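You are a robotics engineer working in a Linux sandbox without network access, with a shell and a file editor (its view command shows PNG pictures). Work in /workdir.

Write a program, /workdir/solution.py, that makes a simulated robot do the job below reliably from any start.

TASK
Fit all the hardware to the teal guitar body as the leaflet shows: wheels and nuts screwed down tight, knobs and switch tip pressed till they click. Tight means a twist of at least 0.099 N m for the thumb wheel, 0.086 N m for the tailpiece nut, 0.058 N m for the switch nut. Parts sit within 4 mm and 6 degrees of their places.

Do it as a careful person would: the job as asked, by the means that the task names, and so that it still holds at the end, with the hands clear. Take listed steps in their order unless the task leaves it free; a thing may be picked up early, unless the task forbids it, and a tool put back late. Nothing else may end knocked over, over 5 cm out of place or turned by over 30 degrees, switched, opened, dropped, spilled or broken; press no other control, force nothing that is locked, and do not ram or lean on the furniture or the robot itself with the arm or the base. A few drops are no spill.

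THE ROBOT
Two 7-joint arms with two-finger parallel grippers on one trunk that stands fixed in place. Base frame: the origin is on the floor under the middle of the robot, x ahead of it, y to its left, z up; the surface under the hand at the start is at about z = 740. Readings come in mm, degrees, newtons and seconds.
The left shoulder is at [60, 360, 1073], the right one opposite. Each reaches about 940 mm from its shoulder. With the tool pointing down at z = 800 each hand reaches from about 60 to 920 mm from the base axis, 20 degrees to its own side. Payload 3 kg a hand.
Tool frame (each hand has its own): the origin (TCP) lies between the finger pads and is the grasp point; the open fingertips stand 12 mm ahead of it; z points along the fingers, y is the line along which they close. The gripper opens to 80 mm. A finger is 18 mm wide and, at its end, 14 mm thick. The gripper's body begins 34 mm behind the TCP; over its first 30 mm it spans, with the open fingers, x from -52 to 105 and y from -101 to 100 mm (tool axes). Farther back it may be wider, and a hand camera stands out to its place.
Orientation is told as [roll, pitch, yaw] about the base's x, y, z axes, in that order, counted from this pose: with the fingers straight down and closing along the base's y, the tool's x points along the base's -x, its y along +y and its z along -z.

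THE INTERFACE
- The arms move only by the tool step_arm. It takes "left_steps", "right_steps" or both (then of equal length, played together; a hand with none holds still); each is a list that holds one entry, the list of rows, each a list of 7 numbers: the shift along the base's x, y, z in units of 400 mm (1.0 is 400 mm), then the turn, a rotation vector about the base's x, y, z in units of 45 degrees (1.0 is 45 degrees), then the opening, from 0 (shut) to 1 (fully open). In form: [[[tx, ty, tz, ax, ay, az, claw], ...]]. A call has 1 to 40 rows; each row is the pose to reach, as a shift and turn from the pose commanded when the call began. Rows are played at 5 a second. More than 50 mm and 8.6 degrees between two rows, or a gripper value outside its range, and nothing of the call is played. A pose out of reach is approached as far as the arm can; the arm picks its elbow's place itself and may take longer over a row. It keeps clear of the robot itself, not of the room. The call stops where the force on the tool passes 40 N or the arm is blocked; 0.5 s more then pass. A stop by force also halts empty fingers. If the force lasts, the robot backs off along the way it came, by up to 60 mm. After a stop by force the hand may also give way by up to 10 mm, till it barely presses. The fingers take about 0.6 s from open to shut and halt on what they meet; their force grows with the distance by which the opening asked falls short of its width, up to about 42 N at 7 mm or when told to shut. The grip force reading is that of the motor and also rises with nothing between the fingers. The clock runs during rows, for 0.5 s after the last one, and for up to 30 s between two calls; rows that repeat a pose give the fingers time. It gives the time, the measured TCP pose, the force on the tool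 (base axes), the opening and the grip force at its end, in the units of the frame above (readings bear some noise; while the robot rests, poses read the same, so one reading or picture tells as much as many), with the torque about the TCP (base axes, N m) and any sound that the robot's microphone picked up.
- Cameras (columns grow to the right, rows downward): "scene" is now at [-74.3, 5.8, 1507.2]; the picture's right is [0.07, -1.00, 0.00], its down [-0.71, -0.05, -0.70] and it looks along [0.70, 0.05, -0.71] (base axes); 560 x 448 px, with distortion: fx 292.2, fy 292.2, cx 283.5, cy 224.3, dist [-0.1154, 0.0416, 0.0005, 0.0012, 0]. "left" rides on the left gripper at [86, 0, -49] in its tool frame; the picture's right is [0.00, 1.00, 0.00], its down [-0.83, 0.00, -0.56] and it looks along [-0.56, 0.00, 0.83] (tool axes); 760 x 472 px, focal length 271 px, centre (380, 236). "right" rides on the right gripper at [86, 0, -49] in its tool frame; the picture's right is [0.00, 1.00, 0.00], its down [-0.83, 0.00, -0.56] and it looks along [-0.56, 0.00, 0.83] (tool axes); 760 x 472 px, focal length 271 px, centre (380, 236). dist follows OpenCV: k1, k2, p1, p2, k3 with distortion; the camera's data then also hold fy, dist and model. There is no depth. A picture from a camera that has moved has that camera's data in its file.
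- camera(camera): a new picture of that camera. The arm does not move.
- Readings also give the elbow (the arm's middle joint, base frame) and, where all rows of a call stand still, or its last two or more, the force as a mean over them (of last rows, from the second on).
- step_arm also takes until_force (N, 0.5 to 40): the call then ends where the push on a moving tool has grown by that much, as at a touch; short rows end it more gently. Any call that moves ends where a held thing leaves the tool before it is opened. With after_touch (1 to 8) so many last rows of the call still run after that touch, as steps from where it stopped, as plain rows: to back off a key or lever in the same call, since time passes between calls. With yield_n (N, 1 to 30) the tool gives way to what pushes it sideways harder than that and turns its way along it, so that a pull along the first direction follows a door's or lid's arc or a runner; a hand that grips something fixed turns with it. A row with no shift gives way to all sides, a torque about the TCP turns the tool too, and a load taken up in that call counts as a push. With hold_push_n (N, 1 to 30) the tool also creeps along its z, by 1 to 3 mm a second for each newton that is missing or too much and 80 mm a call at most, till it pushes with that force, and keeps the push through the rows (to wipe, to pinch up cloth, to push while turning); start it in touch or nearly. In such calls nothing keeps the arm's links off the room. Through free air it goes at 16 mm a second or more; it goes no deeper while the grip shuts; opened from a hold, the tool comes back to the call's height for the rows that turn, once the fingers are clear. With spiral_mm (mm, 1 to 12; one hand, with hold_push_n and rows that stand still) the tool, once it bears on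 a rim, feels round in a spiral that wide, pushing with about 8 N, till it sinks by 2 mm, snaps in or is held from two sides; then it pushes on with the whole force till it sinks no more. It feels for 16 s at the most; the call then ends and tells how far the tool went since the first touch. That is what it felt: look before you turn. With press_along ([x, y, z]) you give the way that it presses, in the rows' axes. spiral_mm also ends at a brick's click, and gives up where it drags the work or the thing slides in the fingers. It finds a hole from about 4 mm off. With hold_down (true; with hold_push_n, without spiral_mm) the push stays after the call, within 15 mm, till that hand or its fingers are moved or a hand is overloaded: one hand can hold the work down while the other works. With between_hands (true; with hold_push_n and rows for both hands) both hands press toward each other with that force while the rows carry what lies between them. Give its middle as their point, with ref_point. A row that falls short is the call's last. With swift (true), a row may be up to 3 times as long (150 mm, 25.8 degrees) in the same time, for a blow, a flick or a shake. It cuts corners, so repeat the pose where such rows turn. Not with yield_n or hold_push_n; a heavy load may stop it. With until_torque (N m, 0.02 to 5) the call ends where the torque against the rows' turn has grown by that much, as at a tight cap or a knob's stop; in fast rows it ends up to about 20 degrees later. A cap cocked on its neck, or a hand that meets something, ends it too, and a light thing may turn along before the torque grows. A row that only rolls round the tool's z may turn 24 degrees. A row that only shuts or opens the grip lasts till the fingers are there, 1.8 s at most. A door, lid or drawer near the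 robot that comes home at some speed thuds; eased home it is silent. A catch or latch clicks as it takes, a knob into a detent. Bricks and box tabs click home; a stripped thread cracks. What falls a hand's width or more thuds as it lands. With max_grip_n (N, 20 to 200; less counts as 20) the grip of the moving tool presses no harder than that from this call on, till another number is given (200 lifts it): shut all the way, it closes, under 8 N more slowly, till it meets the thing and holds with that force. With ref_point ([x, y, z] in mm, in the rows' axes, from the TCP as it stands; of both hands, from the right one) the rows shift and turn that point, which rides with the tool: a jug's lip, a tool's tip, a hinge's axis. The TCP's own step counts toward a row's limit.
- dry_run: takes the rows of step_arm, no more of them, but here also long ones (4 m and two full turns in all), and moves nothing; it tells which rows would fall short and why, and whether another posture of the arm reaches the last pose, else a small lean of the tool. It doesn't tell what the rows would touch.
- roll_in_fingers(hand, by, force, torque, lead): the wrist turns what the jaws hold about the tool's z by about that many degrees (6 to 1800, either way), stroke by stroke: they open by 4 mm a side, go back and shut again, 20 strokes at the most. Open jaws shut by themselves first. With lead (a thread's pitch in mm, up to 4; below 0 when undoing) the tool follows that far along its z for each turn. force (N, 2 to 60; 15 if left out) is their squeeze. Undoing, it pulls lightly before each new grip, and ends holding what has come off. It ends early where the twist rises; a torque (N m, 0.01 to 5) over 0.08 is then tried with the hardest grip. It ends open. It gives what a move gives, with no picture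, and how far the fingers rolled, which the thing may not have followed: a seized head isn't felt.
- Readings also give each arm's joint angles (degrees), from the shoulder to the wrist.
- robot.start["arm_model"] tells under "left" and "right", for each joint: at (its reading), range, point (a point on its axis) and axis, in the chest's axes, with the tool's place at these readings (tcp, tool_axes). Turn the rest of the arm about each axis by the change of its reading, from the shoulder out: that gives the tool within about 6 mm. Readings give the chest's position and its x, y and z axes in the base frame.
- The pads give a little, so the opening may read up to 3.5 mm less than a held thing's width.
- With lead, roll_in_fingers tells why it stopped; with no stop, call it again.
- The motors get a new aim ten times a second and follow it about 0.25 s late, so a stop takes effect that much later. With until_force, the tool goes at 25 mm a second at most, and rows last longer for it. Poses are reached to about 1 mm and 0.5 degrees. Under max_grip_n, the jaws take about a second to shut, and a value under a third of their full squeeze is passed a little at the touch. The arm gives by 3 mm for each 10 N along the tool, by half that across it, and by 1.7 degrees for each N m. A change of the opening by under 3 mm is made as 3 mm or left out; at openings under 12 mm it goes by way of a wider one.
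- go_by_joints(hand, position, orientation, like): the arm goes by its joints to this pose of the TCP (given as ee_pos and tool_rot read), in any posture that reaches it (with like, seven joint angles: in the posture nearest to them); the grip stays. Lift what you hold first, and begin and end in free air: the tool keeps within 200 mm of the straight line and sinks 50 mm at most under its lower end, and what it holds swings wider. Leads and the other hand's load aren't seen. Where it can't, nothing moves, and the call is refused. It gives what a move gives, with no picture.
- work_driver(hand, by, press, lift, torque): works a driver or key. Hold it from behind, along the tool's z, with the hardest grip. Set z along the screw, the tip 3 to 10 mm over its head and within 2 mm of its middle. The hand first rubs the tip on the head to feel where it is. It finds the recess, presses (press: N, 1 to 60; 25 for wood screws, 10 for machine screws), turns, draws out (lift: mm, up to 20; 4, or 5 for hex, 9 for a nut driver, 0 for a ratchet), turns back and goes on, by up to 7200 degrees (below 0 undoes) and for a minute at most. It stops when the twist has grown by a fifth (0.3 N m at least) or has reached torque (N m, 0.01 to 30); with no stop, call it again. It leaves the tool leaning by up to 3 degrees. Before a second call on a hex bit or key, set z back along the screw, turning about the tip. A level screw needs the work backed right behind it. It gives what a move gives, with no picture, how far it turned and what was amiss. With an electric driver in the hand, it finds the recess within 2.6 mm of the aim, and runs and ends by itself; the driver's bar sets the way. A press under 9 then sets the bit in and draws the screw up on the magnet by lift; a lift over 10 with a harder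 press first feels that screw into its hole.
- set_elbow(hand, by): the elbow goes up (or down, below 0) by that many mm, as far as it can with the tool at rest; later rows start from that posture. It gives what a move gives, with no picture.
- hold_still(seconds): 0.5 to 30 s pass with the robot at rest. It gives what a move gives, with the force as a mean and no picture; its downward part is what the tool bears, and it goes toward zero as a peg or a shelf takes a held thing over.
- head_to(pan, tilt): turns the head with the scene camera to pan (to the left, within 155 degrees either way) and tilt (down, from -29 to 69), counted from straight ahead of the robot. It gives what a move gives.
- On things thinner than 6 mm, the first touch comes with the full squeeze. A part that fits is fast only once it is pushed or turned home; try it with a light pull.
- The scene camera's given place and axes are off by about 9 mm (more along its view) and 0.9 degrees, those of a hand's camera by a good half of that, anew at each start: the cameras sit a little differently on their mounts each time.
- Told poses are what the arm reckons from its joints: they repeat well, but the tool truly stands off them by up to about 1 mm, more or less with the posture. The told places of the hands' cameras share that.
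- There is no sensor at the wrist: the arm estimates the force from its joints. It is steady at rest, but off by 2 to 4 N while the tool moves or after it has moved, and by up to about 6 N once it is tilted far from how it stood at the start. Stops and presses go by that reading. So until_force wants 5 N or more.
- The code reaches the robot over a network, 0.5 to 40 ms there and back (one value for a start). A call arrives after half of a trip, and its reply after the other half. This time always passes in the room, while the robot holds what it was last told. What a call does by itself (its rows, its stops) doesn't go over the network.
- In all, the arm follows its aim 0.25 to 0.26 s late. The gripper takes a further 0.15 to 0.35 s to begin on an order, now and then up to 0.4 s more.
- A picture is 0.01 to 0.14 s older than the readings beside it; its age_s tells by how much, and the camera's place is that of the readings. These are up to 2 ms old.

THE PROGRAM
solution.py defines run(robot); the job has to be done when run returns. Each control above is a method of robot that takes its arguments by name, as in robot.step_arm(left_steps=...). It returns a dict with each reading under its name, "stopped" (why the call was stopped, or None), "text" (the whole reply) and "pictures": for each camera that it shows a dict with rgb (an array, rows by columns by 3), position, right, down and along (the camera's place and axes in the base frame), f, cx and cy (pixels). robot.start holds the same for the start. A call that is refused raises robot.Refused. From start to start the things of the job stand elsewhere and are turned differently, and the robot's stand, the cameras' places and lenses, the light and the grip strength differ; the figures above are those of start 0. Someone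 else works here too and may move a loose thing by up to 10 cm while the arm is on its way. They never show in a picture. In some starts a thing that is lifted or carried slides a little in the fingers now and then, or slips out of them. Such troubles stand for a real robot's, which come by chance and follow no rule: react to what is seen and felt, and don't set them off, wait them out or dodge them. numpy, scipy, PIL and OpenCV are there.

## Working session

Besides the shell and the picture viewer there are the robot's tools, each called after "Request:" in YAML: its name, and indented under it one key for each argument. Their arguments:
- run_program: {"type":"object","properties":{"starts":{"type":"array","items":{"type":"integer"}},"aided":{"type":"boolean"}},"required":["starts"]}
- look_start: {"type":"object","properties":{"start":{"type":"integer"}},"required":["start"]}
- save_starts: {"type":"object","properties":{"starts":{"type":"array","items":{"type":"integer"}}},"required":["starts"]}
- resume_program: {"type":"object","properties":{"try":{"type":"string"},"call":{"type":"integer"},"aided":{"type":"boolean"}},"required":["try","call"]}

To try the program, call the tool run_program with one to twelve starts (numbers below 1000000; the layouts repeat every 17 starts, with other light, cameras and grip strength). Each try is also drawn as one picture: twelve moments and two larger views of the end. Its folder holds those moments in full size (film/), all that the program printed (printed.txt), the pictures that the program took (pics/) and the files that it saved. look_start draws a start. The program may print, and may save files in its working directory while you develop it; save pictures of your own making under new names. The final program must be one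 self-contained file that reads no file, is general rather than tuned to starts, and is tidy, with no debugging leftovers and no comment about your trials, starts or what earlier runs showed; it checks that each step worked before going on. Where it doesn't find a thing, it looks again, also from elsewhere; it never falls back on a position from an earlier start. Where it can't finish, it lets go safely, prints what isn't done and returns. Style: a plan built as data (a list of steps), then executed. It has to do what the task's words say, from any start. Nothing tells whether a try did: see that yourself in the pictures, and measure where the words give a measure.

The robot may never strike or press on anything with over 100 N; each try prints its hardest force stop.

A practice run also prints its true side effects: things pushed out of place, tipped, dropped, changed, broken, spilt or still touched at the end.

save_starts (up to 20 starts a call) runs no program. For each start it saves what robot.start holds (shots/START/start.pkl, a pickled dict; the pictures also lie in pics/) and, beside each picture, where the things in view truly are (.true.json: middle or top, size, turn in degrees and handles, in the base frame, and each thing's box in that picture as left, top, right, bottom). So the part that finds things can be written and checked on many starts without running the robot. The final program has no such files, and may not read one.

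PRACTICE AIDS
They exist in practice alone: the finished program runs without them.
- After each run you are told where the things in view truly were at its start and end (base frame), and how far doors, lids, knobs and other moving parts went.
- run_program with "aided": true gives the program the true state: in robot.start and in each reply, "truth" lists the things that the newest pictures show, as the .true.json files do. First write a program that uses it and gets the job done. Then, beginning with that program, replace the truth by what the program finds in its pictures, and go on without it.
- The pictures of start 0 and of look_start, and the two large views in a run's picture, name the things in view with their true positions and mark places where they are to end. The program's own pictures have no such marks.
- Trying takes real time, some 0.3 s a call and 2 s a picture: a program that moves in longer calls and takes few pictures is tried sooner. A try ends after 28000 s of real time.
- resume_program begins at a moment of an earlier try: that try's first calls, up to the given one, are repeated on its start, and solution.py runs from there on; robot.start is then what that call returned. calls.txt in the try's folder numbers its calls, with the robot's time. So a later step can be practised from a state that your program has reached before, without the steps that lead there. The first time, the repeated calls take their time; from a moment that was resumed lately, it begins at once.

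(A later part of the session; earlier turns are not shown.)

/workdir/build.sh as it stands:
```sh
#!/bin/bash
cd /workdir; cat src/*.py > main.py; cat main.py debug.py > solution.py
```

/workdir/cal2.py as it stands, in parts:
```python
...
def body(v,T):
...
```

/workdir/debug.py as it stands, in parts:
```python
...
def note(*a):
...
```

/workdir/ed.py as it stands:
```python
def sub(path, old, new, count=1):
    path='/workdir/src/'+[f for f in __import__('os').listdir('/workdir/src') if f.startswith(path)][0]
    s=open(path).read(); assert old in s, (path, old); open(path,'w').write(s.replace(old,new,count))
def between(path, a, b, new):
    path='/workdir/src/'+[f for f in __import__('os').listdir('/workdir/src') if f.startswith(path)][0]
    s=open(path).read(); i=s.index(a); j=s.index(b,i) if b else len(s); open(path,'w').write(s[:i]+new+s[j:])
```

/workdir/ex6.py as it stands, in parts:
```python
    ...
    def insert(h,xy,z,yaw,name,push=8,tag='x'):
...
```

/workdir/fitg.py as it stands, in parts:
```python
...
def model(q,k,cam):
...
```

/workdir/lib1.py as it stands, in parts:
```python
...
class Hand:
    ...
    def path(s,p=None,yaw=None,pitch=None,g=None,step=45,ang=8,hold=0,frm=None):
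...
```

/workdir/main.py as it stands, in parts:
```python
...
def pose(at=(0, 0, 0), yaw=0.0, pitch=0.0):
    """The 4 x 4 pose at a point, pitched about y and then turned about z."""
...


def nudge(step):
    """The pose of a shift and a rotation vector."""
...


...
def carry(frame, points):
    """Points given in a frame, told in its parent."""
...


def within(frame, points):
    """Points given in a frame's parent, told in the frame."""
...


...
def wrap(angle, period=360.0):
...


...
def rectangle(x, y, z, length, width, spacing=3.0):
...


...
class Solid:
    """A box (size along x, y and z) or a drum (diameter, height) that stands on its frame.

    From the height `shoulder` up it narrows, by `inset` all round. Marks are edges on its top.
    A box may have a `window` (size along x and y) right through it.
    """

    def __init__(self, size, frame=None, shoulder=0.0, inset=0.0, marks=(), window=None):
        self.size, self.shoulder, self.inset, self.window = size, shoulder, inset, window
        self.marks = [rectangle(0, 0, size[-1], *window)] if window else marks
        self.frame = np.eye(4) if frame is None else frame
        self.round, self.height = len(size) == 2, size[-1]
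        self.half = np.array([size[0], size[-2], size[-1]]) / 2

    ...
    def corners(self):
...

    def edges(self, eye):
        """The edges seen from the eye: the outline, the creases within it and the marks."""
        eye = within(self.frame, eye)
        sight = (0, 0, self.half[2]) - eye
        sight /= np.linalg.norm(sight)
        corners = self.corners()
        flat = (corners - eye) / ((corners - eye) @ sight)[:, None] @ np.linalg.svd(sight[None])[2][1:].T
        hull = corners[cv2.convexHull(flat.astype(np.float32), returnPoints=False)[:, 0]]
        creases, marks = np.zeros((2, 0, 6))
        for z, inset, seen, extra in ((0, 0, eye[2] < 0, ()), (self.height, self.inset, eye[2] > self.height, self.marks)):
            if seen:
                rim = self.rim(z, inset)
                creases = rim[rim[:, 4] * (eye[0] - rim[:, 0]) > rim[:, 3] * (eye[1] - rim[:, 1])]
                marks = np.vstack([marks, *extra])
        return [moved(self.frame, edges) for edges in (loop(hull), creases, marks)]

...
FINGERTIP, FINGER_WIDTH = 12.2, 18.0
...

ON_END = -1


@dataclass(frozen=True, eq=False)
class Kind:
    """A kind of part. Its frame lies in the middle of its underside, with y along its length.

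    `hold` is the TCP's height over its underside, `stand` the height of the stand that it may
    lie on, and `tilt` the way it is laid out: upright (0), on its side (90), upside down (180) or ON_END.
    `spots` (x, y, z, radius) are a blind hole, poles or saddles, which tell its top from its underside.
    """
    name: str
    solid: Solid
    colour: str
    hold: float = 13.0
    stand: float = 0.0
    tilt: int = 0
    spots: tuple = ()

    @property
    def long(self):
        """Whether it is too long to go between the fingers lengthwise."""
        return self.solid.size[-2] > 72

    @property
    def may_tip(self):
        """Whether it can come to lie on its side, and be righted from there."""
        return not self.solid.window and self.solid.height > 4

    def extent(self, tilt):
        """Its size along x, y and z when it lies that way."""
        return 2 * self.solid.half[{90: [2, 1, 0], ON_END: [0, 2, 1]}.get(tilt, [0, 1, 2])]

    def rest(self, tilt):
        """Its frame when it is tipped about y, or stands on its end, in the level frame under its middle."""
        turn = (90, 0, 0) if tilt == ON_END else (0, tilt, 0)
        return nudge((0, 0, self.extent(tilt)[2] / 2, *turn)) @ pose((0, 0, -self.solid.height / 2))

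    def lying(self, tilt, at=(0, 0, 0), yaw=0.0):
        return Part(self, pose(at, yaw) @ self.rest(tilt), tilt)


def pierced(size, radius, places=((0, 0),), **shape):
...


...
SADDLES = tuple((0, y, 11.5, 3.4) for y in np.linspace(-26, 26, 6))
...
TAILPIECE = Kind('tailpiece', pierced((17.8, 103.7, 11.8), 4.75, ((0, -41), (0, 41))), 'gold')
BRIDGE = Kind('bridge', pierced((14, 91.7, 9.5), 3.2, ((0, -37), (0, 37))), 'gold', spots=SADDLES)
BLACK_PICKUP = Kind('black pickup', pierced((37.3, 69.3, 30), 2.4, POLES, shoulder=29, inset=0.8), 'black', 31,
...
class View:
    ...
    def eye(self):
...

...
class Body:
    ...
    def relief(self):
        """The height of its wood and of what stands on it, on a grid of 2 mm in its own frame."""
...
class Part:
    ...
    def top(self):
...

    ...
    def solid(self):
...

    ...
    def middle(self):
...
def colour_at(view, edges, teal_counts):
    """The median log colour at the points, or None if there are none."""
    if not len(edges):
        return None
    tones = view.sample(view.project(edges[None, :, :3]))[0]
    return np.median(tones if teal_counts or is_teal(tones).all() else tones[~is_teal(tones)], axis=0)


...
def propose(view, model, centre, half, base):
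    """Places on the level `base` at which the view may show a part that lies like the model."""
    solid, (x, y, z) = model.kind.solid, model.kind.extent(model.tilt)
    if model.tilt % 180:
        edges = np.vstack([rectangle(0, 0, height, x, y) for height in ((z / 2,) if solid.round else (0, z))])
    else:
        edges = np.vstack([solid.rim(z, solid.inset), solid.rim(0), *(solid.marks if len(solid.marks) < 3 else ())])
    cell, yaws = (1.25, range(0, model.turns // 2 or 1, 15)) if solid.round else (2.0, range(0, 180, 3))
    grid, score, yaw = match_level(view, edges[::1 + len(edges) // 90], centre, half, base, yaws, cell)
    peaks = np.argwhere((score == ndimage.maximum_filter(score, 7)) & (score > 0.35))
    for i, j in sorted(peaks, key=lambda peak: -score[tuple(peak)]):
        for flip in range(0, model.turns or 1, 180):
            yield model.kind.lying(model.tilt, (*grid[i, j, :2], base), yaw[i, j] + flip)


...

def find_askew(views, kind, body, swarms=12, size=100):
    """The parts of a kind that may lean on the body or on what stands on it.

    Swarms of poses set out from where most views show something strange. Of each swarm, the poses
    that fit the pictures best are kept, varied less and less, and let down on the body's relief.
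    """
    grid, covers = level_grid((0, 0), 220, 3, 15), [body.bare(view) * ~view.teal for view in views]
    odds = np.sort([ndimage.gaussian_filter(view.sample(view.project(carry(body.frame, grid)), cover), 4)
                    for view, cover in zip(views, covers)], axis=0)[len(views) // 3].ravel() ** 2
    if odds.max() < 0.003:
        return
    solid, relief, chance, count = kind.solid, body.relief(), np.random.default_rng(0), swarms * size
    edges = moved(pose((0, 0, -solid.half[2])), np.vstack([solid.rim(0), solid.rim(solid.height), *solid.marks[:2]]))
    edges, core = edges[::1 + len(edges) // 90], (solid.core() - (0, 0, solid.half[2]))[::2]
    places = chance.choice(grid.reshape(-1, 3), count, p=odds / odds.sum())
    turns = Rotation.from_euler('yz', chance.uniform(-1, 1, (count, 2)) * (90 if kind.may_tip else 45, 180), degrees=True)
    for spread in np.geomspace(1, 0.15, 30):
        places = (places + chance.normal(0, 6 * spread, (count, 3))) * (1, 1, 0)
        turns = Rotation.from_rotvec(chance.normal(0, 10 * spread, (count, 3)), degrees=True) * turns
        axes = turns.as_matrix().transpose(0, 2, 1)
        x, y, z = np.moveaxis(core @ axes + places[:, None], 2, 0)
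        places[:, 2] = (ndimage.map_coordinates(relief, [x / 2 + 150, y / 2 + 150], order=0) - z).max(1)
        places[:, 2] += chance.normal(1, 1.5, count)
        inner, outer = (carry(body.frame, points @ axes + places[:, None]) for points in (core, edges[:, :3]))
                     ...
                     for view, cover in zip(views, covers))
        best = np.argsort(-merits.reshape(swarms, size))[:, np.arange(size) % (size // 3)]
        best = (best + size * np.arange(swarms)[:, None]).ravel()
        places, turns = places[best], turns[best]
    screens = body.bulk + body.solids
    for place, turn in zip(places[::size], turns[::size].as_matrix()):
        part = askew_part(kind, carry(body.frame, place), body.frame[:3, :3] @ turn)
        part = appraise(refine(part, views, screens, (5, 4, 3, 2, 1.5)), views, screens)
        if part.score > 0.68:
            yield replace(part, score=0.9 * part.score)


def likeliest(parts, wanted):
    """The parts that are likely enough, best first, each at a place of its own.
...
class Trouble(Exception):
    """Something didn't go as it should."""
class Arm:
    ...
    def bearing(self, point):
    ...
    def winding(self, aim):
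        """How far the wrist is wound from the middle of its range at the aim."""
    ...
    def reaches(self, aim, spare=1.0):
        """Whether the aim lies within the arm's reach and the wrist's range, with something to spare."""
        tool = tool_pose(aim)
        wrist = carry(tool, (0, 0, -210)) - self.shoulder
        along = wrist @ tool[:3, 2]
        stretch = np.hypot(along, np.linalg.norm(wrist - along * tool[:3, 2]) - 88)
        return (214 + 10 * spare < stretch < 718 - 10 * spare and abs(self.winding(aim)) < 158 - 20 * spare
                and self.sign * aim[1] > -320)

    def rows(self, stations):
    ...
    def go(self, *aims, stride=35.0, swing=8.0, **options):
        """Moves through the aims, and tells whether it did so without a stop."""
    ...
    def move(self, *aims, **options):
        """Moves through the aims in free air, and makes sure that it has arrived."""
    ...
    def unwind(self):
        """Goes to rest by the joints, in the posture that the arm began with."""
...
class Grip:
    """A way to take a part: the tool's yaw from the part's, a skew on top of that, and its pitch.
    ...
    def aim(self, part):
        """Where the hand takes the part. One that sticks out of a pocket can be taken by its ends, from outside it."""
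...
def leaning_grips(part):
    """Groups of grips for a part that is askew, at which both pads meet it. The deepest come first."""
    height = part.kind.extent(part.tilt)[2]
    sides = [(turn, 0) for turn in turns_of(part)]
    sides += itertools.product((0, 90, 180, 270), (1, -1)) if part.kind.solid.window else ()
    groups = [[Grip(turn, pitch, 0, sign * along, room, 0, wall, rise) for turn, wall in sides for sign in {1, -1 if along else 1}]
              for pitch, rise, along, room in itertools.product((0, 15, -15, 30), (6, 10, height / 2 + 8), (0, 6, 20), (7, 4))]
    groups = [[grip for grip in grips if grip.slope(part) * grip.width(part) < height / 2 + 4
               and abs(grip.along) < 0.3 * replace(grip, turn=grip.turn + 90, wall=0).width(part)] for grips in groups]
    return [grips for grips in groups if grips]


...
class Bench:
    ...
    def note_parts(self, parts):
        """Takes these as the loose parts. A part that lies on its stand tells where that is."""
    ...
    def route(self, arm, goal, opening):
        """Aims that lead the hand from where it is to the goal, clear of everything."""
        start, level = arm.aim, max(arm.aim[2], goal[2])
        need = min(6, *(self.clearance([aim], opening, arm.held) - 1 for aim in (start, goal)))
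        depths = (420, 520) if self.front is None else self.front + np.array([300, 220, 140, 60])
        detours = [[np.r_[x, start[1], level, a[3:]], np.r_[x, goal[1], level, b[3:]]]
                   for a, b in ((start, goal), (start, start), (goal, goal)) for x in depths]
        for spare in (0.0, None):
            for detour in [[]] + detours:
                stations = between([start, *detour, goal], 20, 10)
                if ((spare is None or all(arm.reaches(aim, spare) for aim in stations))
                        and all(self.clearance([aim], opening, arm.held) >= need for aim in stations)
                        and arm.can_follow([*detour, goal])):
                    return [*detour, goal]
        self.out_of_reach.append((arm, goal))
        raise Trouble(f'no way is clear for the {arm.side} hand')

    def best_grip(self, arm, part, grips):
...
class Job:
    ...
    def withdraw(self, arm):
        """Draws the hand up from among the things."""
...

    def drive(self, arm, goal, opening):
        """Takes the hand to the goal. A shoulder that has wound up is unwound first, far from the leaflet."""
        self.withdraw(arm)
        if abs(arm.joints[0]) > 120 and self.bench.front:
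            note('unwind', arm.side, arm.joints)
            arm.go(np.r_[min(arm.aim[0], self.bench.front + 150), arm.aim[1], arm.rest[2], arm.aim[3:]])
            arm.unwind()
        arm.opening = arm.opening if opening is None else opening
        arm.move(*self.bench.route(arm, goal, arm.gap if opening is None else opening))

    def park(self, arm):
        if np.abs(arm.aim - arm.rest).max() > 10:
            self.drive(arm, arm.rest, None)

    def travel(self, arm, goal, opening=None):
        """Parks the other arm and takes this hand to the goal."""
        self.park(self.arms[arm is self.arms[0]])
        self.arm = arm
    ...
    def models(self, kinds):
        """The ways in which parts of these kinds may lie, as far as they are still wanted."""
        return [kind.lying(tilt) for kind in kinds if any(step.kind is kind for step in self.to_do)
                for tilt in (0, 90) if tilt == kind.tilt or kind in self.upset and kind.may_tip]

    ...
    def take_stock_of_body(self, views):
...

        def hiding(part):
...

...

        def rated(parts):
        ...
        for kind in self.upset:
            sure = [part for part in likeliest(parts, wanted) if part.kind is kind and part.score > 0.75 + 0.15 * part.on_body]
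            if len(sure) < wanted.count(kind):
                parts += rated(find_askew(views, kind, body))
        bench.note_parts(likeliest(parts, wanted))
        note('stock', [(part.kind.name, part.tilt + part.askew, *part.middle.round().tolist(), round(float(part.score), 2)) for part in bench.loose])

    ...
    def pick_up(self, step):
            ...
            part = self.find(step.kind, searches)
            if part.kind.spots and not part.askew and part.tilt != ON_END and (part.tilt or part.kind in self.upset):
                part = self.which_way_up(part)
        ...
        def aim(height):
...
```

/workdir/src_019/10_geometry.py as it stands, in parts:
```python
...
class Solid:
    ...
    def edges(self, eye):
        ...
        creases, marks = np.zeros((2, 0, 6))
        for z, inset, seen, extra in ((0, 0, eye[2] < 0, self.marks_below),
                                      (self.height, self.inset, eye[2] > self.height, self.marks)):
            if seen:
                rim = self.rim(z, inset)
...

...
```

```bash
cd /workdir; cat > /tmp/e.py <<'E'
import sys; sys.path.insert(0,'/workdir')
from ed import *
sub('45','def find_askew(views, kind, body, swarms=12, size=100):','def find_askew(views, kind, body, hints, swarms=12, size=100):')
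sub('45','''Swarms of poses set out from where most views show something strange. Of each swarm, the poses
    that fit the pictures best are kept, varied less and less, and let down on the body's relief.''','''Swarms of poses set out from the hints and from where most views show something strange. Of each swarm,
    the poses that fit the pictures best are kept, varied less and less, and let down on the body's relief.''')
sub('45','''    if odds.max() < 0.003:
        return
''','''    if odds.max() < 0.003 and not hints:
        return
''')
sub('45','''    places = chance.choice(grid.reshape(-1, 3), count, p=odds / odds.sum())
''','''    places = chance.choice(grid.reshape(-1, 3), count, p=(odds + 1e-12) / (odds + 1e-12).sum())
    for first, hint in zip(range(0, count // 2, size), itertools.cycle(hints)):
        places[first:first + size] = within(body.frame, hint)
''')
sub('45','if part.score > 0.68:','if part.score > 0.64:')
between('70','            sure = [part for part in likeliest','        bench.note_parts(likeliest(parts, wanted))','''            found = [part for part in likeliest(parts, wanted) if part.kind is kind]
            if sum(part.score > 0.75 + 0.15 * part.on_body for part in found) < wanted.count(kind):
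                parts += rated(find_askew(views, kind, body, [part.middle for part in found if part.on_body]))
''')
E
python3 /tmp/e.py; ./build.sh; (python3 t50.py 4 40 41 42 46 > /tmp/o1 2>&1 & python3 t50.py 4 43 44 45 > /tmp/o2 2>&1; wait); cat /tmp/o1 /tmp/o2 | sed 's/\.0\b//g; s/  */ /g; s/thumb wheel\|tailpiece nut\|switch//' | cut -c1-200; ls runs | grep "^02[2-8]" | tr '\n' ' '; grep -l "test(" t*.py
```

```text
40 (16, 17) 4 cream knob 9s [([-26, -119, 8], 0)] | OK t0 a0 [ -27.4 -119.4 8. ] lean0 yaw0 0.94
41 (12, 13) 3  8s [] | xx t90 a0 [ 89.4 -32.2 -5.3] lean90 yaw1 0.47 ; xx t90 a0 [ -7.9 -32.3 -5.2] lean90 yaw0 0.38
41 (19, 20) 4  13s [([161, 42, 3], 0)] | OK t0 a0 [161.3 42. 3.9] lean0 yaw0 0.92
41 (26, 27) 4  13s [([117, -31, 3], 0)] | OK t0 a0 [117.7 -30.9 3.9] lean0 yaw-0 0.89
41 (36, 37) 4  14s [([-76, 17, 3], 0)] | OK t0 a0 [-76.1 17.7 4.1] lean0 yaw-0 0.83
41 (43, 44) 4  12s [([-60, -23, 5], 9)] | OK t0 a1 [-60. -22.8 5.8] lean8 yaw50 0.84 ; xx t90 a0 [ 88.9 -32.4 -5.3] lean90 yaw1 0.37
41 (50, 51) 4  13s [] | 
41 (57, 58) 4  13s [([-111, -2, 3], 0)] | OK t0 a0 [-111.7 -2.1 3.9] lean0 yaw-0 0.87
42 (12, 13) 2  ring 3s [] | 
42 (19, 20) 4  ring 7s [([82, -30, -3], 139)] | OK t0 a1 [ 83.4 -31.5 -4.1] lean41 yaw0 0.81
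42 (116, 117) 4  nut 15s [] | xx t0 a0 [-144.3 98.2 3.8] lean0 yaw0 0.76
42 (141, 142) 4  nut 13s [] | xx t0 a0 [-123.9 -26.9 3.9] lean0 yaw0 0.76
42 (151, 152) 4  nut 16s [] | xx t0 a0 [ 63.2 100. 3.6] lean0 yaw-0 0.74
42 (184, 185) 2  nut 6s [] | xx t0 a0 [ 64.3 100.6 4. ] lean0 yaw-0 0.63
42 (226, 227) 4  nut 17s [] | xx t0 a0 [ 64.2 100.9 3.9] lean0 yaw0 0.76
42 (267, 268) 2  nut 6s [] | xx t0 a0 [ 64.2 100.7 4. ] lean0 yaw0 0.60
46 (12, 13) 4 black pickup 10s [] | 
46 (117, 118) 4 gold pickup 9s [] | xx t90 a0 [-111.9 -5.1 18.7] lean90 yaw-61 0.36
46 (130, 131) 4 gold pickup 6s [([5, 45, 15], 0)] | OK t0 a0 [ 4.6 44.9 15.1] lean0 yaw61 1.06
46 (141, 142) 4 pickup ring 7s [] | 
46 (148, 149) 4 pickup ring 7s [([-124, -80, 4], 3)] | OK t0 a0 [-123.7 -80.9 4.9] lean0 yaw151 1.07 ; xx t0 a0 [-143.5 -121.6 4.2] lean0 yaw151 0.48
46 (158, 159) 4 pickup ring 9s [([-84, 22, 5], 3)] | OK t0 a1 [-83.5 21.4 6.2] lean3 yaw144 1.01
43 (17, 18) 4  tip 9s [] | xx t90 a0 [ 104.8 -110. 6. ] lean90 yaw-120 0.89
43 (25, 26) 4  tip 8s [] | 
43 (39, 40) 4  tip 6s [] | xx t0 a0 [-29.9 -35.1 9.2] lean0 yaw0 0.86
43 (48, 49) 4  tip 7s [] | xx t0 a0 [-46.4 -26.4 9. ] lean0 yaw0 0.87
43 (57, 58) 4  tip 6s [] | xx t0 a0 [-84. 83.8 9. ] lean0 yaw0 0.80
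44 (15, 16) 4  13s [([-128, -74, 4], 0)] | OK t0 a0 [-127.6 -74.2 3.8] lean0 yaw-0 0.74 ; xx t90 a0 [67.2 -9.9 -5.2] lean90 yaw-90 0.41
44 (79, 80) 4  12s [([-85, 54, 4], 0), ([-128, -74, 4], 0)] | OK t0 a1 [-83.7 54.3 3.1] lean5 yaw-47 0.81 ; OK t0 a0 [-127.7 -74.2 3.9] lean0 yaw0 0.70
44 (104, 105) 4  11s [([-129, -74, 4], 0)] | OK t0 a1 [-128.2 -74. 3.3] lean4 yaw91 0.79 ; xx t90 a0 [ 67.5 -18.4 -5.1] lean90 yaw-90 0.45
44 (129, 130) 4  14s [([53, -13, 4], 0), ([-128, -75, 4], 0)] | OK t0 a1 [ 53.3 -13. 2.8] lean2 yaw-150 0.92 ; OK t0 a0 [-127.4 -73.6 4. ] lean0 yaw-0 0.75
45 (12, 13) 4  14s [] | xx t90 a0 [67.9 18.3 -5.2] lean90 yaw-92 0.37
45 (26, 27) 4  13s [] | xx t90 a0 [67.7 18.6 -5.2] lean90 yaw-93 0.41
45 (35, 36) 4  14s [([91, -6, -11], 180)] | OK t0 a0 [ 91.5 -5.3 -10.7] lean0 yaw0 0.59 ; xx t90 a0 [ 67.3 -18.2 -5.2] lean90 yaw-90 0.39
45 (45, 46) 4  15s [] | 
45 (59, 60) 3  11s [] | xx t90 a0 [ 67.3 -18. -5.2] lean90 yaw-90 0.38 ; xx t90 a0 [172. -22.5 10.8] lean90 yaw-90 0.36
45 (66, 67) 4  14s [([19, -31, 5], 180)] | OK t0 a0 [ 18.8 -30.3 5.3] lean0 yaw0 0.72 ; xx t90 a0 [67.4 18.5 -5.3] lean90 yaw-92 0.39
45 (77, 78) 4  14s [([-107, -40, 9], 180)] | xx t90 a0 [ 67.2 -26.4 10.6] lean90 yaw-90 0.36
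022_start0 022_start1 022_start11 022_start12 022_start2 022_start3 022_start4 022_start5 022_start6 022_start7 022_start8 022_start9 023_start4 024_start5 025_start4 026_start17 026_start18 026_start19 026_start20 026_start21 026_start22 026_start23 026_start24 026_start25 026_start26 026_start27 026_start28 027_start29 027_start30 027_start31 027_start32 027_start33 027_start34 028_start35 028_start36 028_start37 028_start38 028_start39 028_start40 028_start41 028_start42 028_start43 028_start44 028_start45 028_start46 t24.py
t27.py
t34.py
t35.py
t36.py
```

```bash
cd /workdir; cat t34.py | head -20; echo ----; cat t36.py | head; echo ----; cat t43.py; echo ---; cat t10.py | head -50; cat par.sh
```

```text
from t31 import *
import faulthandler
for n in map(int,sys.argv[1:]):
    faulthandler.dump_traceback_later(70,exit=True)
    run,ks,kind=CASES[n]; test(run,ks,kind); sys.stdout.flush()
----
from t27 import *
import t30
K={k.name:k for k in KINDS}
C=list(t30.CASES)
half=int(sys.argv[1])>0
for r,ks,name,t in C[half::2]:
    test(r,ks,K[name],False); sys.stdout.flush()
----
from off import *
import t10,main,sys
for i in map(int,sys.argv[1:]):
    B=t10.bench_of(i); R=t10.Fake(i); arms=[Arm(R,'left'),Arm(R,'right')]; B.level+=32
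    for st in (PLAN[0],PLAN[3]):
        k=st.kind; p=next((p for p in B.loose if p.kind is k),None)
        if p is None: continue
        tilt=(90,180)[(i+(k is BRIDGE))%2]
        q=k.lying(tilt,p.ground[:3,3],heading(p.ground)); B.exchange(p,q); out=[]; t=time.time()
        for n in range(5):
            w=B.way_to_take(sorted(arms,key=lambda a:apart(a.shoulder,q.middle)),q,st)
            if w is None: out.append('NONE'); break
            a,g,put=w; out.append(f'{a.side[0]} t{q.tilt} p{g.pitch}'+('' if put is None else f'->{put.round().astype(int).tolist()}'))
            if put is None: break
            h=g.held(q,a.wind(g.aim(q))); T=tool_pose(put); real=T@h.frame
            n=k.lying(h.tilt,(*carry(T,h.middle)[:2],740),heading(T@h.ground))
            err=np.degrees(np.arccos(min(1,n.frame[:3,2]@real[:3,2])))
            if err>1 or abs(n.middle[2]-carry(T,h.middle)[2])>2: out.append(f'ERR {err:.0f} {n.middle[2]-carry(T,h.middle)[2]:.1f}')
            B.exchange(q,n); q=n
        B.exchange(q,p)
        print(i,k.name,f'{time.time()-t:.0f}s',' | '.join(out)); sys.stdout.flush()
---
# offline planning test on the 16 layouts
from off import *
import main,sys
main.note=lambda *a:None
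class Fake:
    Refused=ValueError
    def __init__(s,i): s.start=vlib.start(i)
    def dry_run(s,**k): return {'text':''}
ROOM=pickle.load(open('room.pkl','rb')) if os.path.exists('room.pkl') else {}
def bench_of(i):
    B=Bench(); B.body=Body(M[i,'R'][1]); Vs=survey(i)
    f=f'v/room{i}.pkl'
    if not os.path.exists(f):
        fr=find_table_front(Vs[:2],B.body); L,sh=find_leaflet(Vs[:2]+survey(i,('C0R','C0L')),fr+600,B.body); print('leaf',sh)
        B.furnish(fr,L,420)
        P=likeliest(list(find_parts(survey(i,('AR','BR')),[SWITCH_NUT,SWITCH_TIP],(fr+295,B.body.frame[1,3]-290),(295,290),TABLE,B.may_lie,B.body.bulk)))
        pickle.dump((fr,L,[(p.kind.name,p.frame,p.score) for p in P]),open(f,'wb'))
    fr,L,P=pickle.load(open(f,'rb')); y=B.body.frame[1,3]; B.furnish(fr,[find_table_side(survey(i,n),fr,y,s) for s,n in ((-1,('AR','BR')),(1,('AL','BL')))],L,420)
    T=[p for p in true_parts(i) if p.kind not in (SWITCH_NUT,SWITCH_TIP)]
    for p in T:
        if p.kind is SWITCH_RING: p.frame[2,3]+=18
    for k in (SWITCH_NUT,SWITCH_TIP):
        c=[Part(k,f,k.tilt) for n,f,s in P if n==k.name and not any(overlap(Part(k,f,k.tilt),t) for t in T)]
        T+=c[:1]
    B.note_parts(T); return B
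if __name__=='__main__':
  for i in map(int,sys.argv[1:]):
    t0=time.time(); B=bench_of(i); R=Fake(i); arms=[Arm(R,'left'),Arm(R,'right')]; out=[]
    for st in PLAN:
        c=[p for p in B.loose if p.kind is st.kind]
        if not c: out.append('none:'+st.kind.name); continue
        p=c[0]; A=sorted(arms,key=lambda a:apart(a.shoulder,p.middle)); t1=time.time()
        w=B.way_to_take(A,p,st)
        if w is None: out.append(f'FAIL {st.kind.name} {p.middle[:2]}')
        else:
            a,g,pd=w
            if pd is not None or (g.pitch and not st.kind.tilt) or a is not A[0] or g.room<7: out.append(f'{st.kind.name}{p.middle[:2].round()} {a.side[0]} t{g.turn} p{g.pitch} s{g.skew} a{g.along} r{g.room} {None if pd is None else pd.round()} {time.time()-t1:.0f}s')
            a.aim=a.rest.copy(); a.held=None
            try:
                top=B.above(a.wind(g.aim(p))); B.route(a,top,g.opening(p)); a.held=g.held(p,g.aim(p)); a.aim=B.above(lifted(a.wind(g.aim(p)),12),a.held)
                if pd is None: y=B.seat_yaw(a,st,a.held,0); B.route(a,B.seat_aim(a,st,a.held,y,42),20)
                else: B.route(a,B.above(lifted(pd,12),a.held),20)
            except Trouble as e: out.append(f'ROUTE {st.kind.name}')
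        if st.finish=='screw':
            n=[len(B.upright_aims(a,st,st.seat+14.6,st.kind.solid.size[0]+8)) for a in arms]
            if max(n)<25: out.append(f'turn {st.kind.name} {n}')
        B.loose.remove(p); B.body.parts[st]=st.kind.solid.placed(st.frame(st.seat))
    print(i,round(time.time()-t0),' | '.join(out),flush=True)
export OMP_NUM_THREADS=1 OPENBLAS_NUM_THREADS=1; (python $1 0 1 2 3 4 5 6 7 > /tmp/a.txt 2>&1 & python $1 8 9 10 11 12 13 15 16 > /tmp/b.txt 2>&1; wait); cat /tmp/a.txt /tmp/b.txt
```

```bash
cd /workdir; cat > /tmp/e.py <<'E'
import sys; sys.path.insert(0,'/workdir')
from ed import *
sub('10','''From the height `shoulder` up it narrows, by `inset` all round. Marks are edges on its top.
    A box may have a `window` (size along x and y) right through it.''','''From the height `shoulder` up it narrows, by `inset` all round. Marks are edges on its top, and
    may go `through` to its underside. A box may have a `window` (size along x and y) right through it.''')
sub('10','''marks=(), window=None):
        self.size, self.shoulder, self.inset, self.window = size, shoulder, inset, window
        self.marks = [rectangle(0, 0, size[-1], *window)] if window else marks
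''','''marks=(), through=False, window=None):
        self.size, self.shoulder, self.inset, self.window = size, shoulder, inset, window
        self.marks = [rectangle(0, 0, size[-1], *window)] if window else marks
        self.marks_below = [mark * (1, 1, 0, 1, 1, 1) for mark in marks if through]
''')
sub('10','''        for z, inset, seen, extra in ((0, 0, eye[2] < 0, ()), (self.height, self.inset, eye[2] > self.height, self.marks)):
''','''        for z, inset, seen, extra in ((0, 0, eye[2] < 0, self.marks_below),
                                      (self.height, self.inset, eye[2] > self.height, self.marks)):
''')
sub('20','''    `spots` (x, y, z, radius) are a blind hole, poles or saddles, which tell its top from its underside.
''','''    `spots` (x, y, z, radius) are a blind hole, poles or saddles, which tell its top from its underside.
    `slants` are further tilts at which it can come to rest.
''')
sub('20','''    spots: tuple = ()
''','''    spots: tuple = ()
    slants: tuple = ()
''')
between('20','    def extent(self, tilt):','    def lying(','''    def extent(self, tilt):
        """Its size along x, y and z when it lies that way."""
        return np.abs(tipped(tilt)[:3, :3]) @ self.solid.half * 2

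    def rest(self, tilt):
        """Its frame when it lies that way, in the level frame under its middle."""
        return pose((0, 0, self.extent(tilt)[2] / 2)) @ tipped(tilt) @ pose((0, 0, -self.solid.height / 2))

''')
sub('20','''ON_END = -1

''','''ON_END = -1


@functools.lru_cache(maxsize=None)
def tipped(tilt):
    """The turn that tips a part about its y by that angle, or stands it on its end."""
    return nudge((0, 0, 0, 90, 0, 0) if tilt == ON_END else (0, 0, 0, 0, tilt, 0))

''')
sub('20',"BRIDGE = Kind('bridge', pierced((14, 91.7, 9.5), 3.2, ((0, -37), (0, 37))), 'gold', spots=SADDLES)","""BRIDGE = Kind('bridge', pierced((14, 91.7, 9.5), 3.2, ((0, -37), (0, 37)), through=True), 'gold',
              spots=SADDLES, slants=(141,))""")
sub('45','''        edges = np.vstack([rectangle(0, 0, height, x, y) for height in ((z / 2,) if solid.round else (0, z))])
''','''        widest = (z / 2,) if solid.round or model.tilt in model.kind.slants else (0, z)
        edges = np.vstack([rectangle(0, 0, height, x, y) for height in widest])
''')
sub('70','for tilt in (0, 90) if tilt == kind.tilt','for tilt in (0, 90, *kind.slants) if tilt == kind.tilt')
sub('70','if part.kind.spots and not part.askew and part.tilt != ON_END and (part.tilt','if part.kind.spots and not part.askew and part.tilt % 90 == 0 and (part.tilt')
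sub('50','''        return (214 + 10 * spare < stretch < 718 - 10 * spare and abs(self.winding(aim)) < 158 - 20 * spare
                and self.sign * aim[1] > -320)
''','''        in_line_with_forearm = aim[4] < -35 and abs(wrap(aim[3] - self.bearing(aim))) < 58
        return (214 + 10 * spare < stretch < 718 - 10 * spare and abs(self.winding(aim)) < 158 - 20 * spare
                and self.sign * aim[1] > -320 and not in_line_with_forearm)
''')
sub('60','''"""Aims that lead the hand from where it is to the goal, clear of everything."""''','''"""Aims that lead the hand from where it is to the goal, clear of everything; or None."""''')
sub('60','''        self.out_of_reach.append((arm, goal))
        raise Trouble(f'no way is clear for the {arm.side} hand')
''','''        return None
''')
between('70','    def drive(self, arm, goal, opening):','    def park(','''    def drive(self, arm, goal, opening):
        """Takes the hand to the goal. An arm whose joints have wound up is unwound first, far from the leaflet."""
        bench, gap = self.bench, arm.gap if opening is None else opening
        self.withdraw(arm)
        way = bench.route(arm, goal, gap)
        if bench.front and (abs(arm.joints[0]) > 120 or way is None and abs(arm.joints[4]) > 70):
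            note('unwind', arm.side, arm.joints)
            arm.go(np.r_[min(arm.aim[0], bench.front + 150), arm.aim[1], arm.rest[2], arm.aim[3:]])
            arm.unwind()
            way = bench.route(arm, goal, gap)
        if way is None:
            bench.out_of_reach.append((arm, goal))
            raise Trouble(f'no way is clear for the {arm.side} hand')
        arm.opening = arm.opening if opening is None else opening
        arm.move(*way)

''')
sub('60','''    groups = [[Grip(turn, pitch, 0, sign * along, room, 0, wall, rise) for turn, wall in sides for sign in {1, -1 if along else 1}]
              for pitch, rise, along, room in itertools.product((0, 15, -15, 30), (6, 10, height / 2 + 8), (0, 6, 20), (7, 4))]
''','''    over_middle = carry(part.frame, part.kind.solid.corners())[:, 2].max() - part.middle[2]
    rises = [rise for rise in sorted({6, 10, height / 2 + 8, 18}) if rise < over_middle + FINGERTIP - 4]
    groups = [[Grip(turn, pitch, 0, offset, room, 0, wall, rise) for turn, wall in sides for offset in {along, -along}]
              for pitch, rise, along, room in itertools.product((0, 15, -15, 30), rises, (0, 6, 20), (7, 4))]
''')
E
python3 /tmp/e.py; ./build.sh; for s in 36 37 38; do grep -n "TRUTH\|STAGED" runs/029_start$s/log.txt | cut -c1-150; grep -c . runs/029_start$s/log.txt; done; sed -i 's/tilt=(90,180)\[(i+(k is BRIDGE))%2\]/tilt=(90,180,141)[(i+(k is BRIDGE))%(2+(k is BRIDGE))]/' t43.py; ./par.sh t43.py | cut -c1-230
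```

```text
34:[173 #102 r388] STAGED bridge ('roll', 65) [502.5 310.9 840.3  60.1  -0.1]
50:[208 #131 r445] TRUTH [('guitar bridge', [548.0, 282.0, 747.0], [-293.0, 88.0, -35.0], 141)]
131
70:[244 #158 r517] STAGED bridge ('rnd',) [567.7 -62.7 838.1  60.1   0.1]
86:[271 #185 r559] TRUTH [('guitar bridge', [515.0, -88.0, 789.0], [73.0, 19.0, 6.0], 0)]
94:[298 #205 r593] STAGED bridge ('rnd',) [444.8  50.7 837.1  59.6  -0.1]
110:[339 #236 r667] TRUTH [('guitar bridge', [398.0, 64.0, 789.0], [-77.0, -101.0, 6.0], 141)]
216:[725 #494 r1287] TRUTH [('guitar bridge', [579.0, 253.0, 747.0], [-269.0, 77.0, -36.0], 141)]
276
28:[140 #87 r320] STAGED bridge ('rnd',) [413.  -36.3 837.4  30.3   0.3]
45:[180 #120 r371] TRUTH [('guitar bridge', [428.0, 29.0, 789.0], [-25.0, -66.0, 6.0], 0)]
53:[214 #139 r415] STAGED bridge ('roll', 75) [634.6 283.8 840.4  59.9  -0.5]
69:[248 #168 r474] TRUTH [('guitar bridge', [685.0, 252.0, 747.0], [-219.0, 214.0, -36.0], 90)]
101:[424 #265 r783] STAGED bridge ('rnd',) [ 401.  -170.9  837.1 -271.7    0.3]
117:[456 #293 r833] TRUTH [('guitar bridge', [381.0, -126.0, 747.0], [124.0, -129.0, -36.0], 141)]
149:[569 #364 r1011] TRUTH [('guitar bridge', [382.0, -98.0, 747.0], [96.0, -125.0, -36.0], 90)]
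242:[977 #623 r1586] TRUTH [('guitar bridge', [351.0, -83.0, 747.0], [77.0, -154.0, -36.0], 90)]
323:[1269 #819 r1973] TRUTH [('guitar bridge', [351.0, -83.0, 747.0], [78.0, -154.0, -36.0], 90)]
428
0 tailpiece 1s l t90 p50->[649, 444, 829, -150, -40] | l t-1 p-40->[643, 505, 756, 90, 50] | ERR 0 -3.6 | l t0 p0
0 bridge 3s l t180 p0->[531, 468, 753, 60, 0] | l t180 p0->[531, 468, 753, 60, 0] | l t180 p0->[531, 468, 753, 60, 0] | l t180 p0->[531, 468, 753, 60, 0] | l t180 p0->[531, 468, 753, 60, 0]
1 tailpiece 1s l t180 p50->[560, 525, 756, -90, 50] | l t180 p50->[732, 336, 829, -120, -40] | l t-1 p-40->[784, 364, 756, 90, 50] | ERR 0 -3.6 | l t0 p0
1 bridge 1s l t141 p0->[560, 495, 753, -120, 0] | l t141 p50->[726, 335, 817, -81, -40] | l t-1 p-40->[784, 358, 756, 90, 50] | ERR 0 -4.8 | l t0 p0
2 tailpiece 1s l t90 p0->[584, 257, 753, -90, 0] | l t90 p50->[562, 345, 829, -150, -40] | l t-1 p-40->[584, 294, 756, 90, 50] | ERR 0 -3.6 | l t0 p0
2 bridge 4s l t90 p-20->[571, 315, 756, -60, -20] | l t90 p50->[564, 346, 817, -150, -40] | l t-1 p-40->[572, 315, 756, -60, 50] | ERR 0 -4.8 | l t0 p0
3 tailpiece 0s l t180 p50->[637, 348, 829, -120, -40] | l t-1 p-40->[548, 292, 756, 90, 50] | ERR 0 -3.6 | l t0 p0
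3 bridge 4s l t180 p10->[576, 255, 755, 60, 10] | l t180 p0->[576, 255, 753, 60, 0] | l t180 p0->[576, 255, 753, 60, 0] | l t180 p0->[576, 255, 753, 60, 0] | l t180 p0->[576, 255, 753, 60, 0]
4 tailpiece 2s l t90 p0->[634, 494, 753, -90, 0] | l t90 p50->[640, 455, 829, -150, -40] | l t-1 p-40->[634, 516, 756, 90, 50] | ERR 0 -3.6 | l t0 p0
4 bridge 7s l t141 p-28->[634, 479, 756, -90, -28] | l t141 p0->[634, 311, 753, -90, 0] | l t141 p0->[634, 311, 753, -90, 0] | l t141 p0->[634, 311, 753, -90, 0] | l t141 p0->[634, 311, 753, -90, 0]
5 tailpiece 4s l t180 p0->[556, 206, 753, -90, 0] | l t180 p0->[556, 206, 753, -90, 0] | l t180 p0->[556, 206, 753, -90, 0] | l t180 p0->[556, 206, 753, -90, 0] | l t180 p0->[556, 206, 753, -90, 0]
5 bridge 6s l t90 p0->[500, 206, 753, -120, 0] | l t90 p0->[388, 430, 753, 60, 0] | l t90 p0->[388, 430, 753, 60, 0] | l t90 p0->[388, 430, 753, 60, 0] | l t90 p0->[388, 430, 753, 60, 0]
6 tailpiece 1s l t90 p-20->[584, 429, 756, -120, -20] | l t90 p50->[590, 433, 829, -150, -40] | l t-1 p-40->[584, 466, 756, 90, 50] | ERR 0 -3.6 | l t0 p0
6 bridge 1s l t180 p0->[528, 205, 753, -90, 0] | l t180 p50->[590, 383, 817, -120, -40] | l t-1 p-40->[528, 236, 756, 90, 50] | ERR 0 -4.8 | l t0 p0
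7 tailpiece 2s l t180 p0->[684, 255, 753, -60, 0] | l t180 p0->[684, 255, 753, -60, 0] | l t180 p0->[684, 255, 753, -60, 0] | l t180 p0->[684, 255, 753, -60, 0] | l t180 p0->[684, 255, 753, -60, 0]
7 bridge 4s l t141 p0->[628, 255, 753, -90, 0] | l t141 p0->[628, 255, 753, -90, 0] | l t141 p0->[628, 255, 753, -90, 0] | l t141 p0->[628, 255, 753, -90, 0] | l t141 p0->[628, 255, 753, -90, 0]
8 tailpiece 1s l t90 p0->[501, 345, 753, 60, 0] | l t90 p50->[506, 348, 829, -150, -40] | l t-1 p-40->[501, 382, 756, 90, 50] | ERR 0 -3.6 | l t0 p0
8 bridge 1s l t90 p0->[473, 345, 753, 60, 0] | l t90 p50->[480, 349, 817, -150, -40] | l t-1 p-40->[473, 376, 756, 90, 50] | ERR 0 -4.8 | l t0 p0
9 tailpiece 2s l t180 p0->[685, 506, 753, -90, 0] | l t180 p0->[685, 506, 753, -90, 0] | l t180 p0->[685, 506, 753, -90, 0] | l t180 p0->[685, 506, 753, -90, 0] | l t180 p0->[685, 506, 753, -90, 0]
9 bridge 2s l t180 p0->[517, 310, 753, 30, 0] | l t180 p0->[517, 310, 753, 30, 0] | l t180 p0->[517, 310, 753, 30, 0] | l t180 p0->[517, 310, 753, 30, 0] | l t180 p0->[517, 310, 753, 30, 0]
10 tailpiece 1s l t90 p0->[487, 423, 753, 60, 0] | l t90 p50->[577, 343, 829, -150, -40] | l t-1 p-40->[487, 460, 756, 90, 50] | ERR 0 -3.6 | l t0 p0
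10 bridge 6s l t141 p10->[487, 453, 755, -90, 10] | l t141 p0->[487, 423, 753, 60, 0] | l t141 p0->[487, 423, 753, 60, 0] | l t141 p0->[487, 423, 753, 60, 0] | l t141 p0->[487, 423, 753, 60, 0]
11 tailpiece 2s l t180 p0->[757, 524, 753, -90, 0] | l t180 p0->[757, 524, 753, -30, 0] | l t180 p0->[757, 524, 753, -30, 0] | l t180 p0->[757, 524, 753, -30, 0] | l t180 p0->[757, 524, 753, -30, 0]
11 bridge 2s l t90 p0->[729, 552, 753, -60, 0] | l t90 p0->[729, 552, 753, -60, 0] | l t90 p0->[729, 552, 753, -60, 0] | l t90 p0->[729, 552, 753, -60, 0] | l t90 p0->[729, 552, 753, -60, 0]
12 tailpiece 1s l t90 p50->[633, 455, 829, -150, -40] | l t-1 p-40->[627, 517, 756, 90, 50] | ERR 0 -3.6 | l t0 p0
12 bridge 4s l t180 p-20->[431, 256, 756, -150, -20] | l t180 p0->[431, 256, 753, 0, 0] | l t180 p0->[431, 256, 753, 0, 0] | l t180 p0->[431, 256, 753, 0, 0] | l t180 p0->[431, 256, 753, 0, 0]
13 tailpiece 4s l t180 p0->[584, 206, 753, -90, 0] | l t180 p0->[584, 206, 753, -90, 0] | l t180 p0->[584, 206, 753, -90, 0] | l t180 p0->[584, 206, 753, -90, 0] | l t180 p0->[584, 206, 753, -90, 0]
13 bridge 7s l t141 p0->[500, 430, 753, 60, 0] | l t141 p0->[500, 430, 753, 60, 0] | l t141 p0->[500, 430, 753, 60, 0] | l t141 p0->[500, 430, 753, 60, 0] | l t141 p0->[500, 430, 753, 60, 0]
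15 tailpiece 2s l t180 p20->[595, 318, 756, 60, 20] | l t180 p0->[595, 318, 753, 60, 0] | l t180 p0->[595, 318, 753, 60, 0] | l t180 p0->[595, 318, 753, 60, 0] | l t180 p0->[595, 318, 753, 60, 0]
15 bridge 3s l t180 p-10->[595, 318, 755, 60, -10] | l t180 p0->[595, 318, 753, 60, 0] | l t180 p0->[595, 318, 753, 60, 0] | l t180 p0->[595, 318, 753, 60, 0] | l t180 p0->[595, 318, 753, 60, 0]
16 tailpiece 1s l t90 p50->[389, 206, 829, -180, -40] | l t-1 p-40->[364, 202, 756, -120, 50] | ERR 0 -3.6 | l t0 p0
16 bridge 4s l t141 p50->[550, 318, 756, 60, 50] | l t141 p50->[388, -293, 817, -141, -40] | l t-1 p-40->[351, -298, 756, -180, 50] | ERR 0 -4.8 | r t0 p0
```

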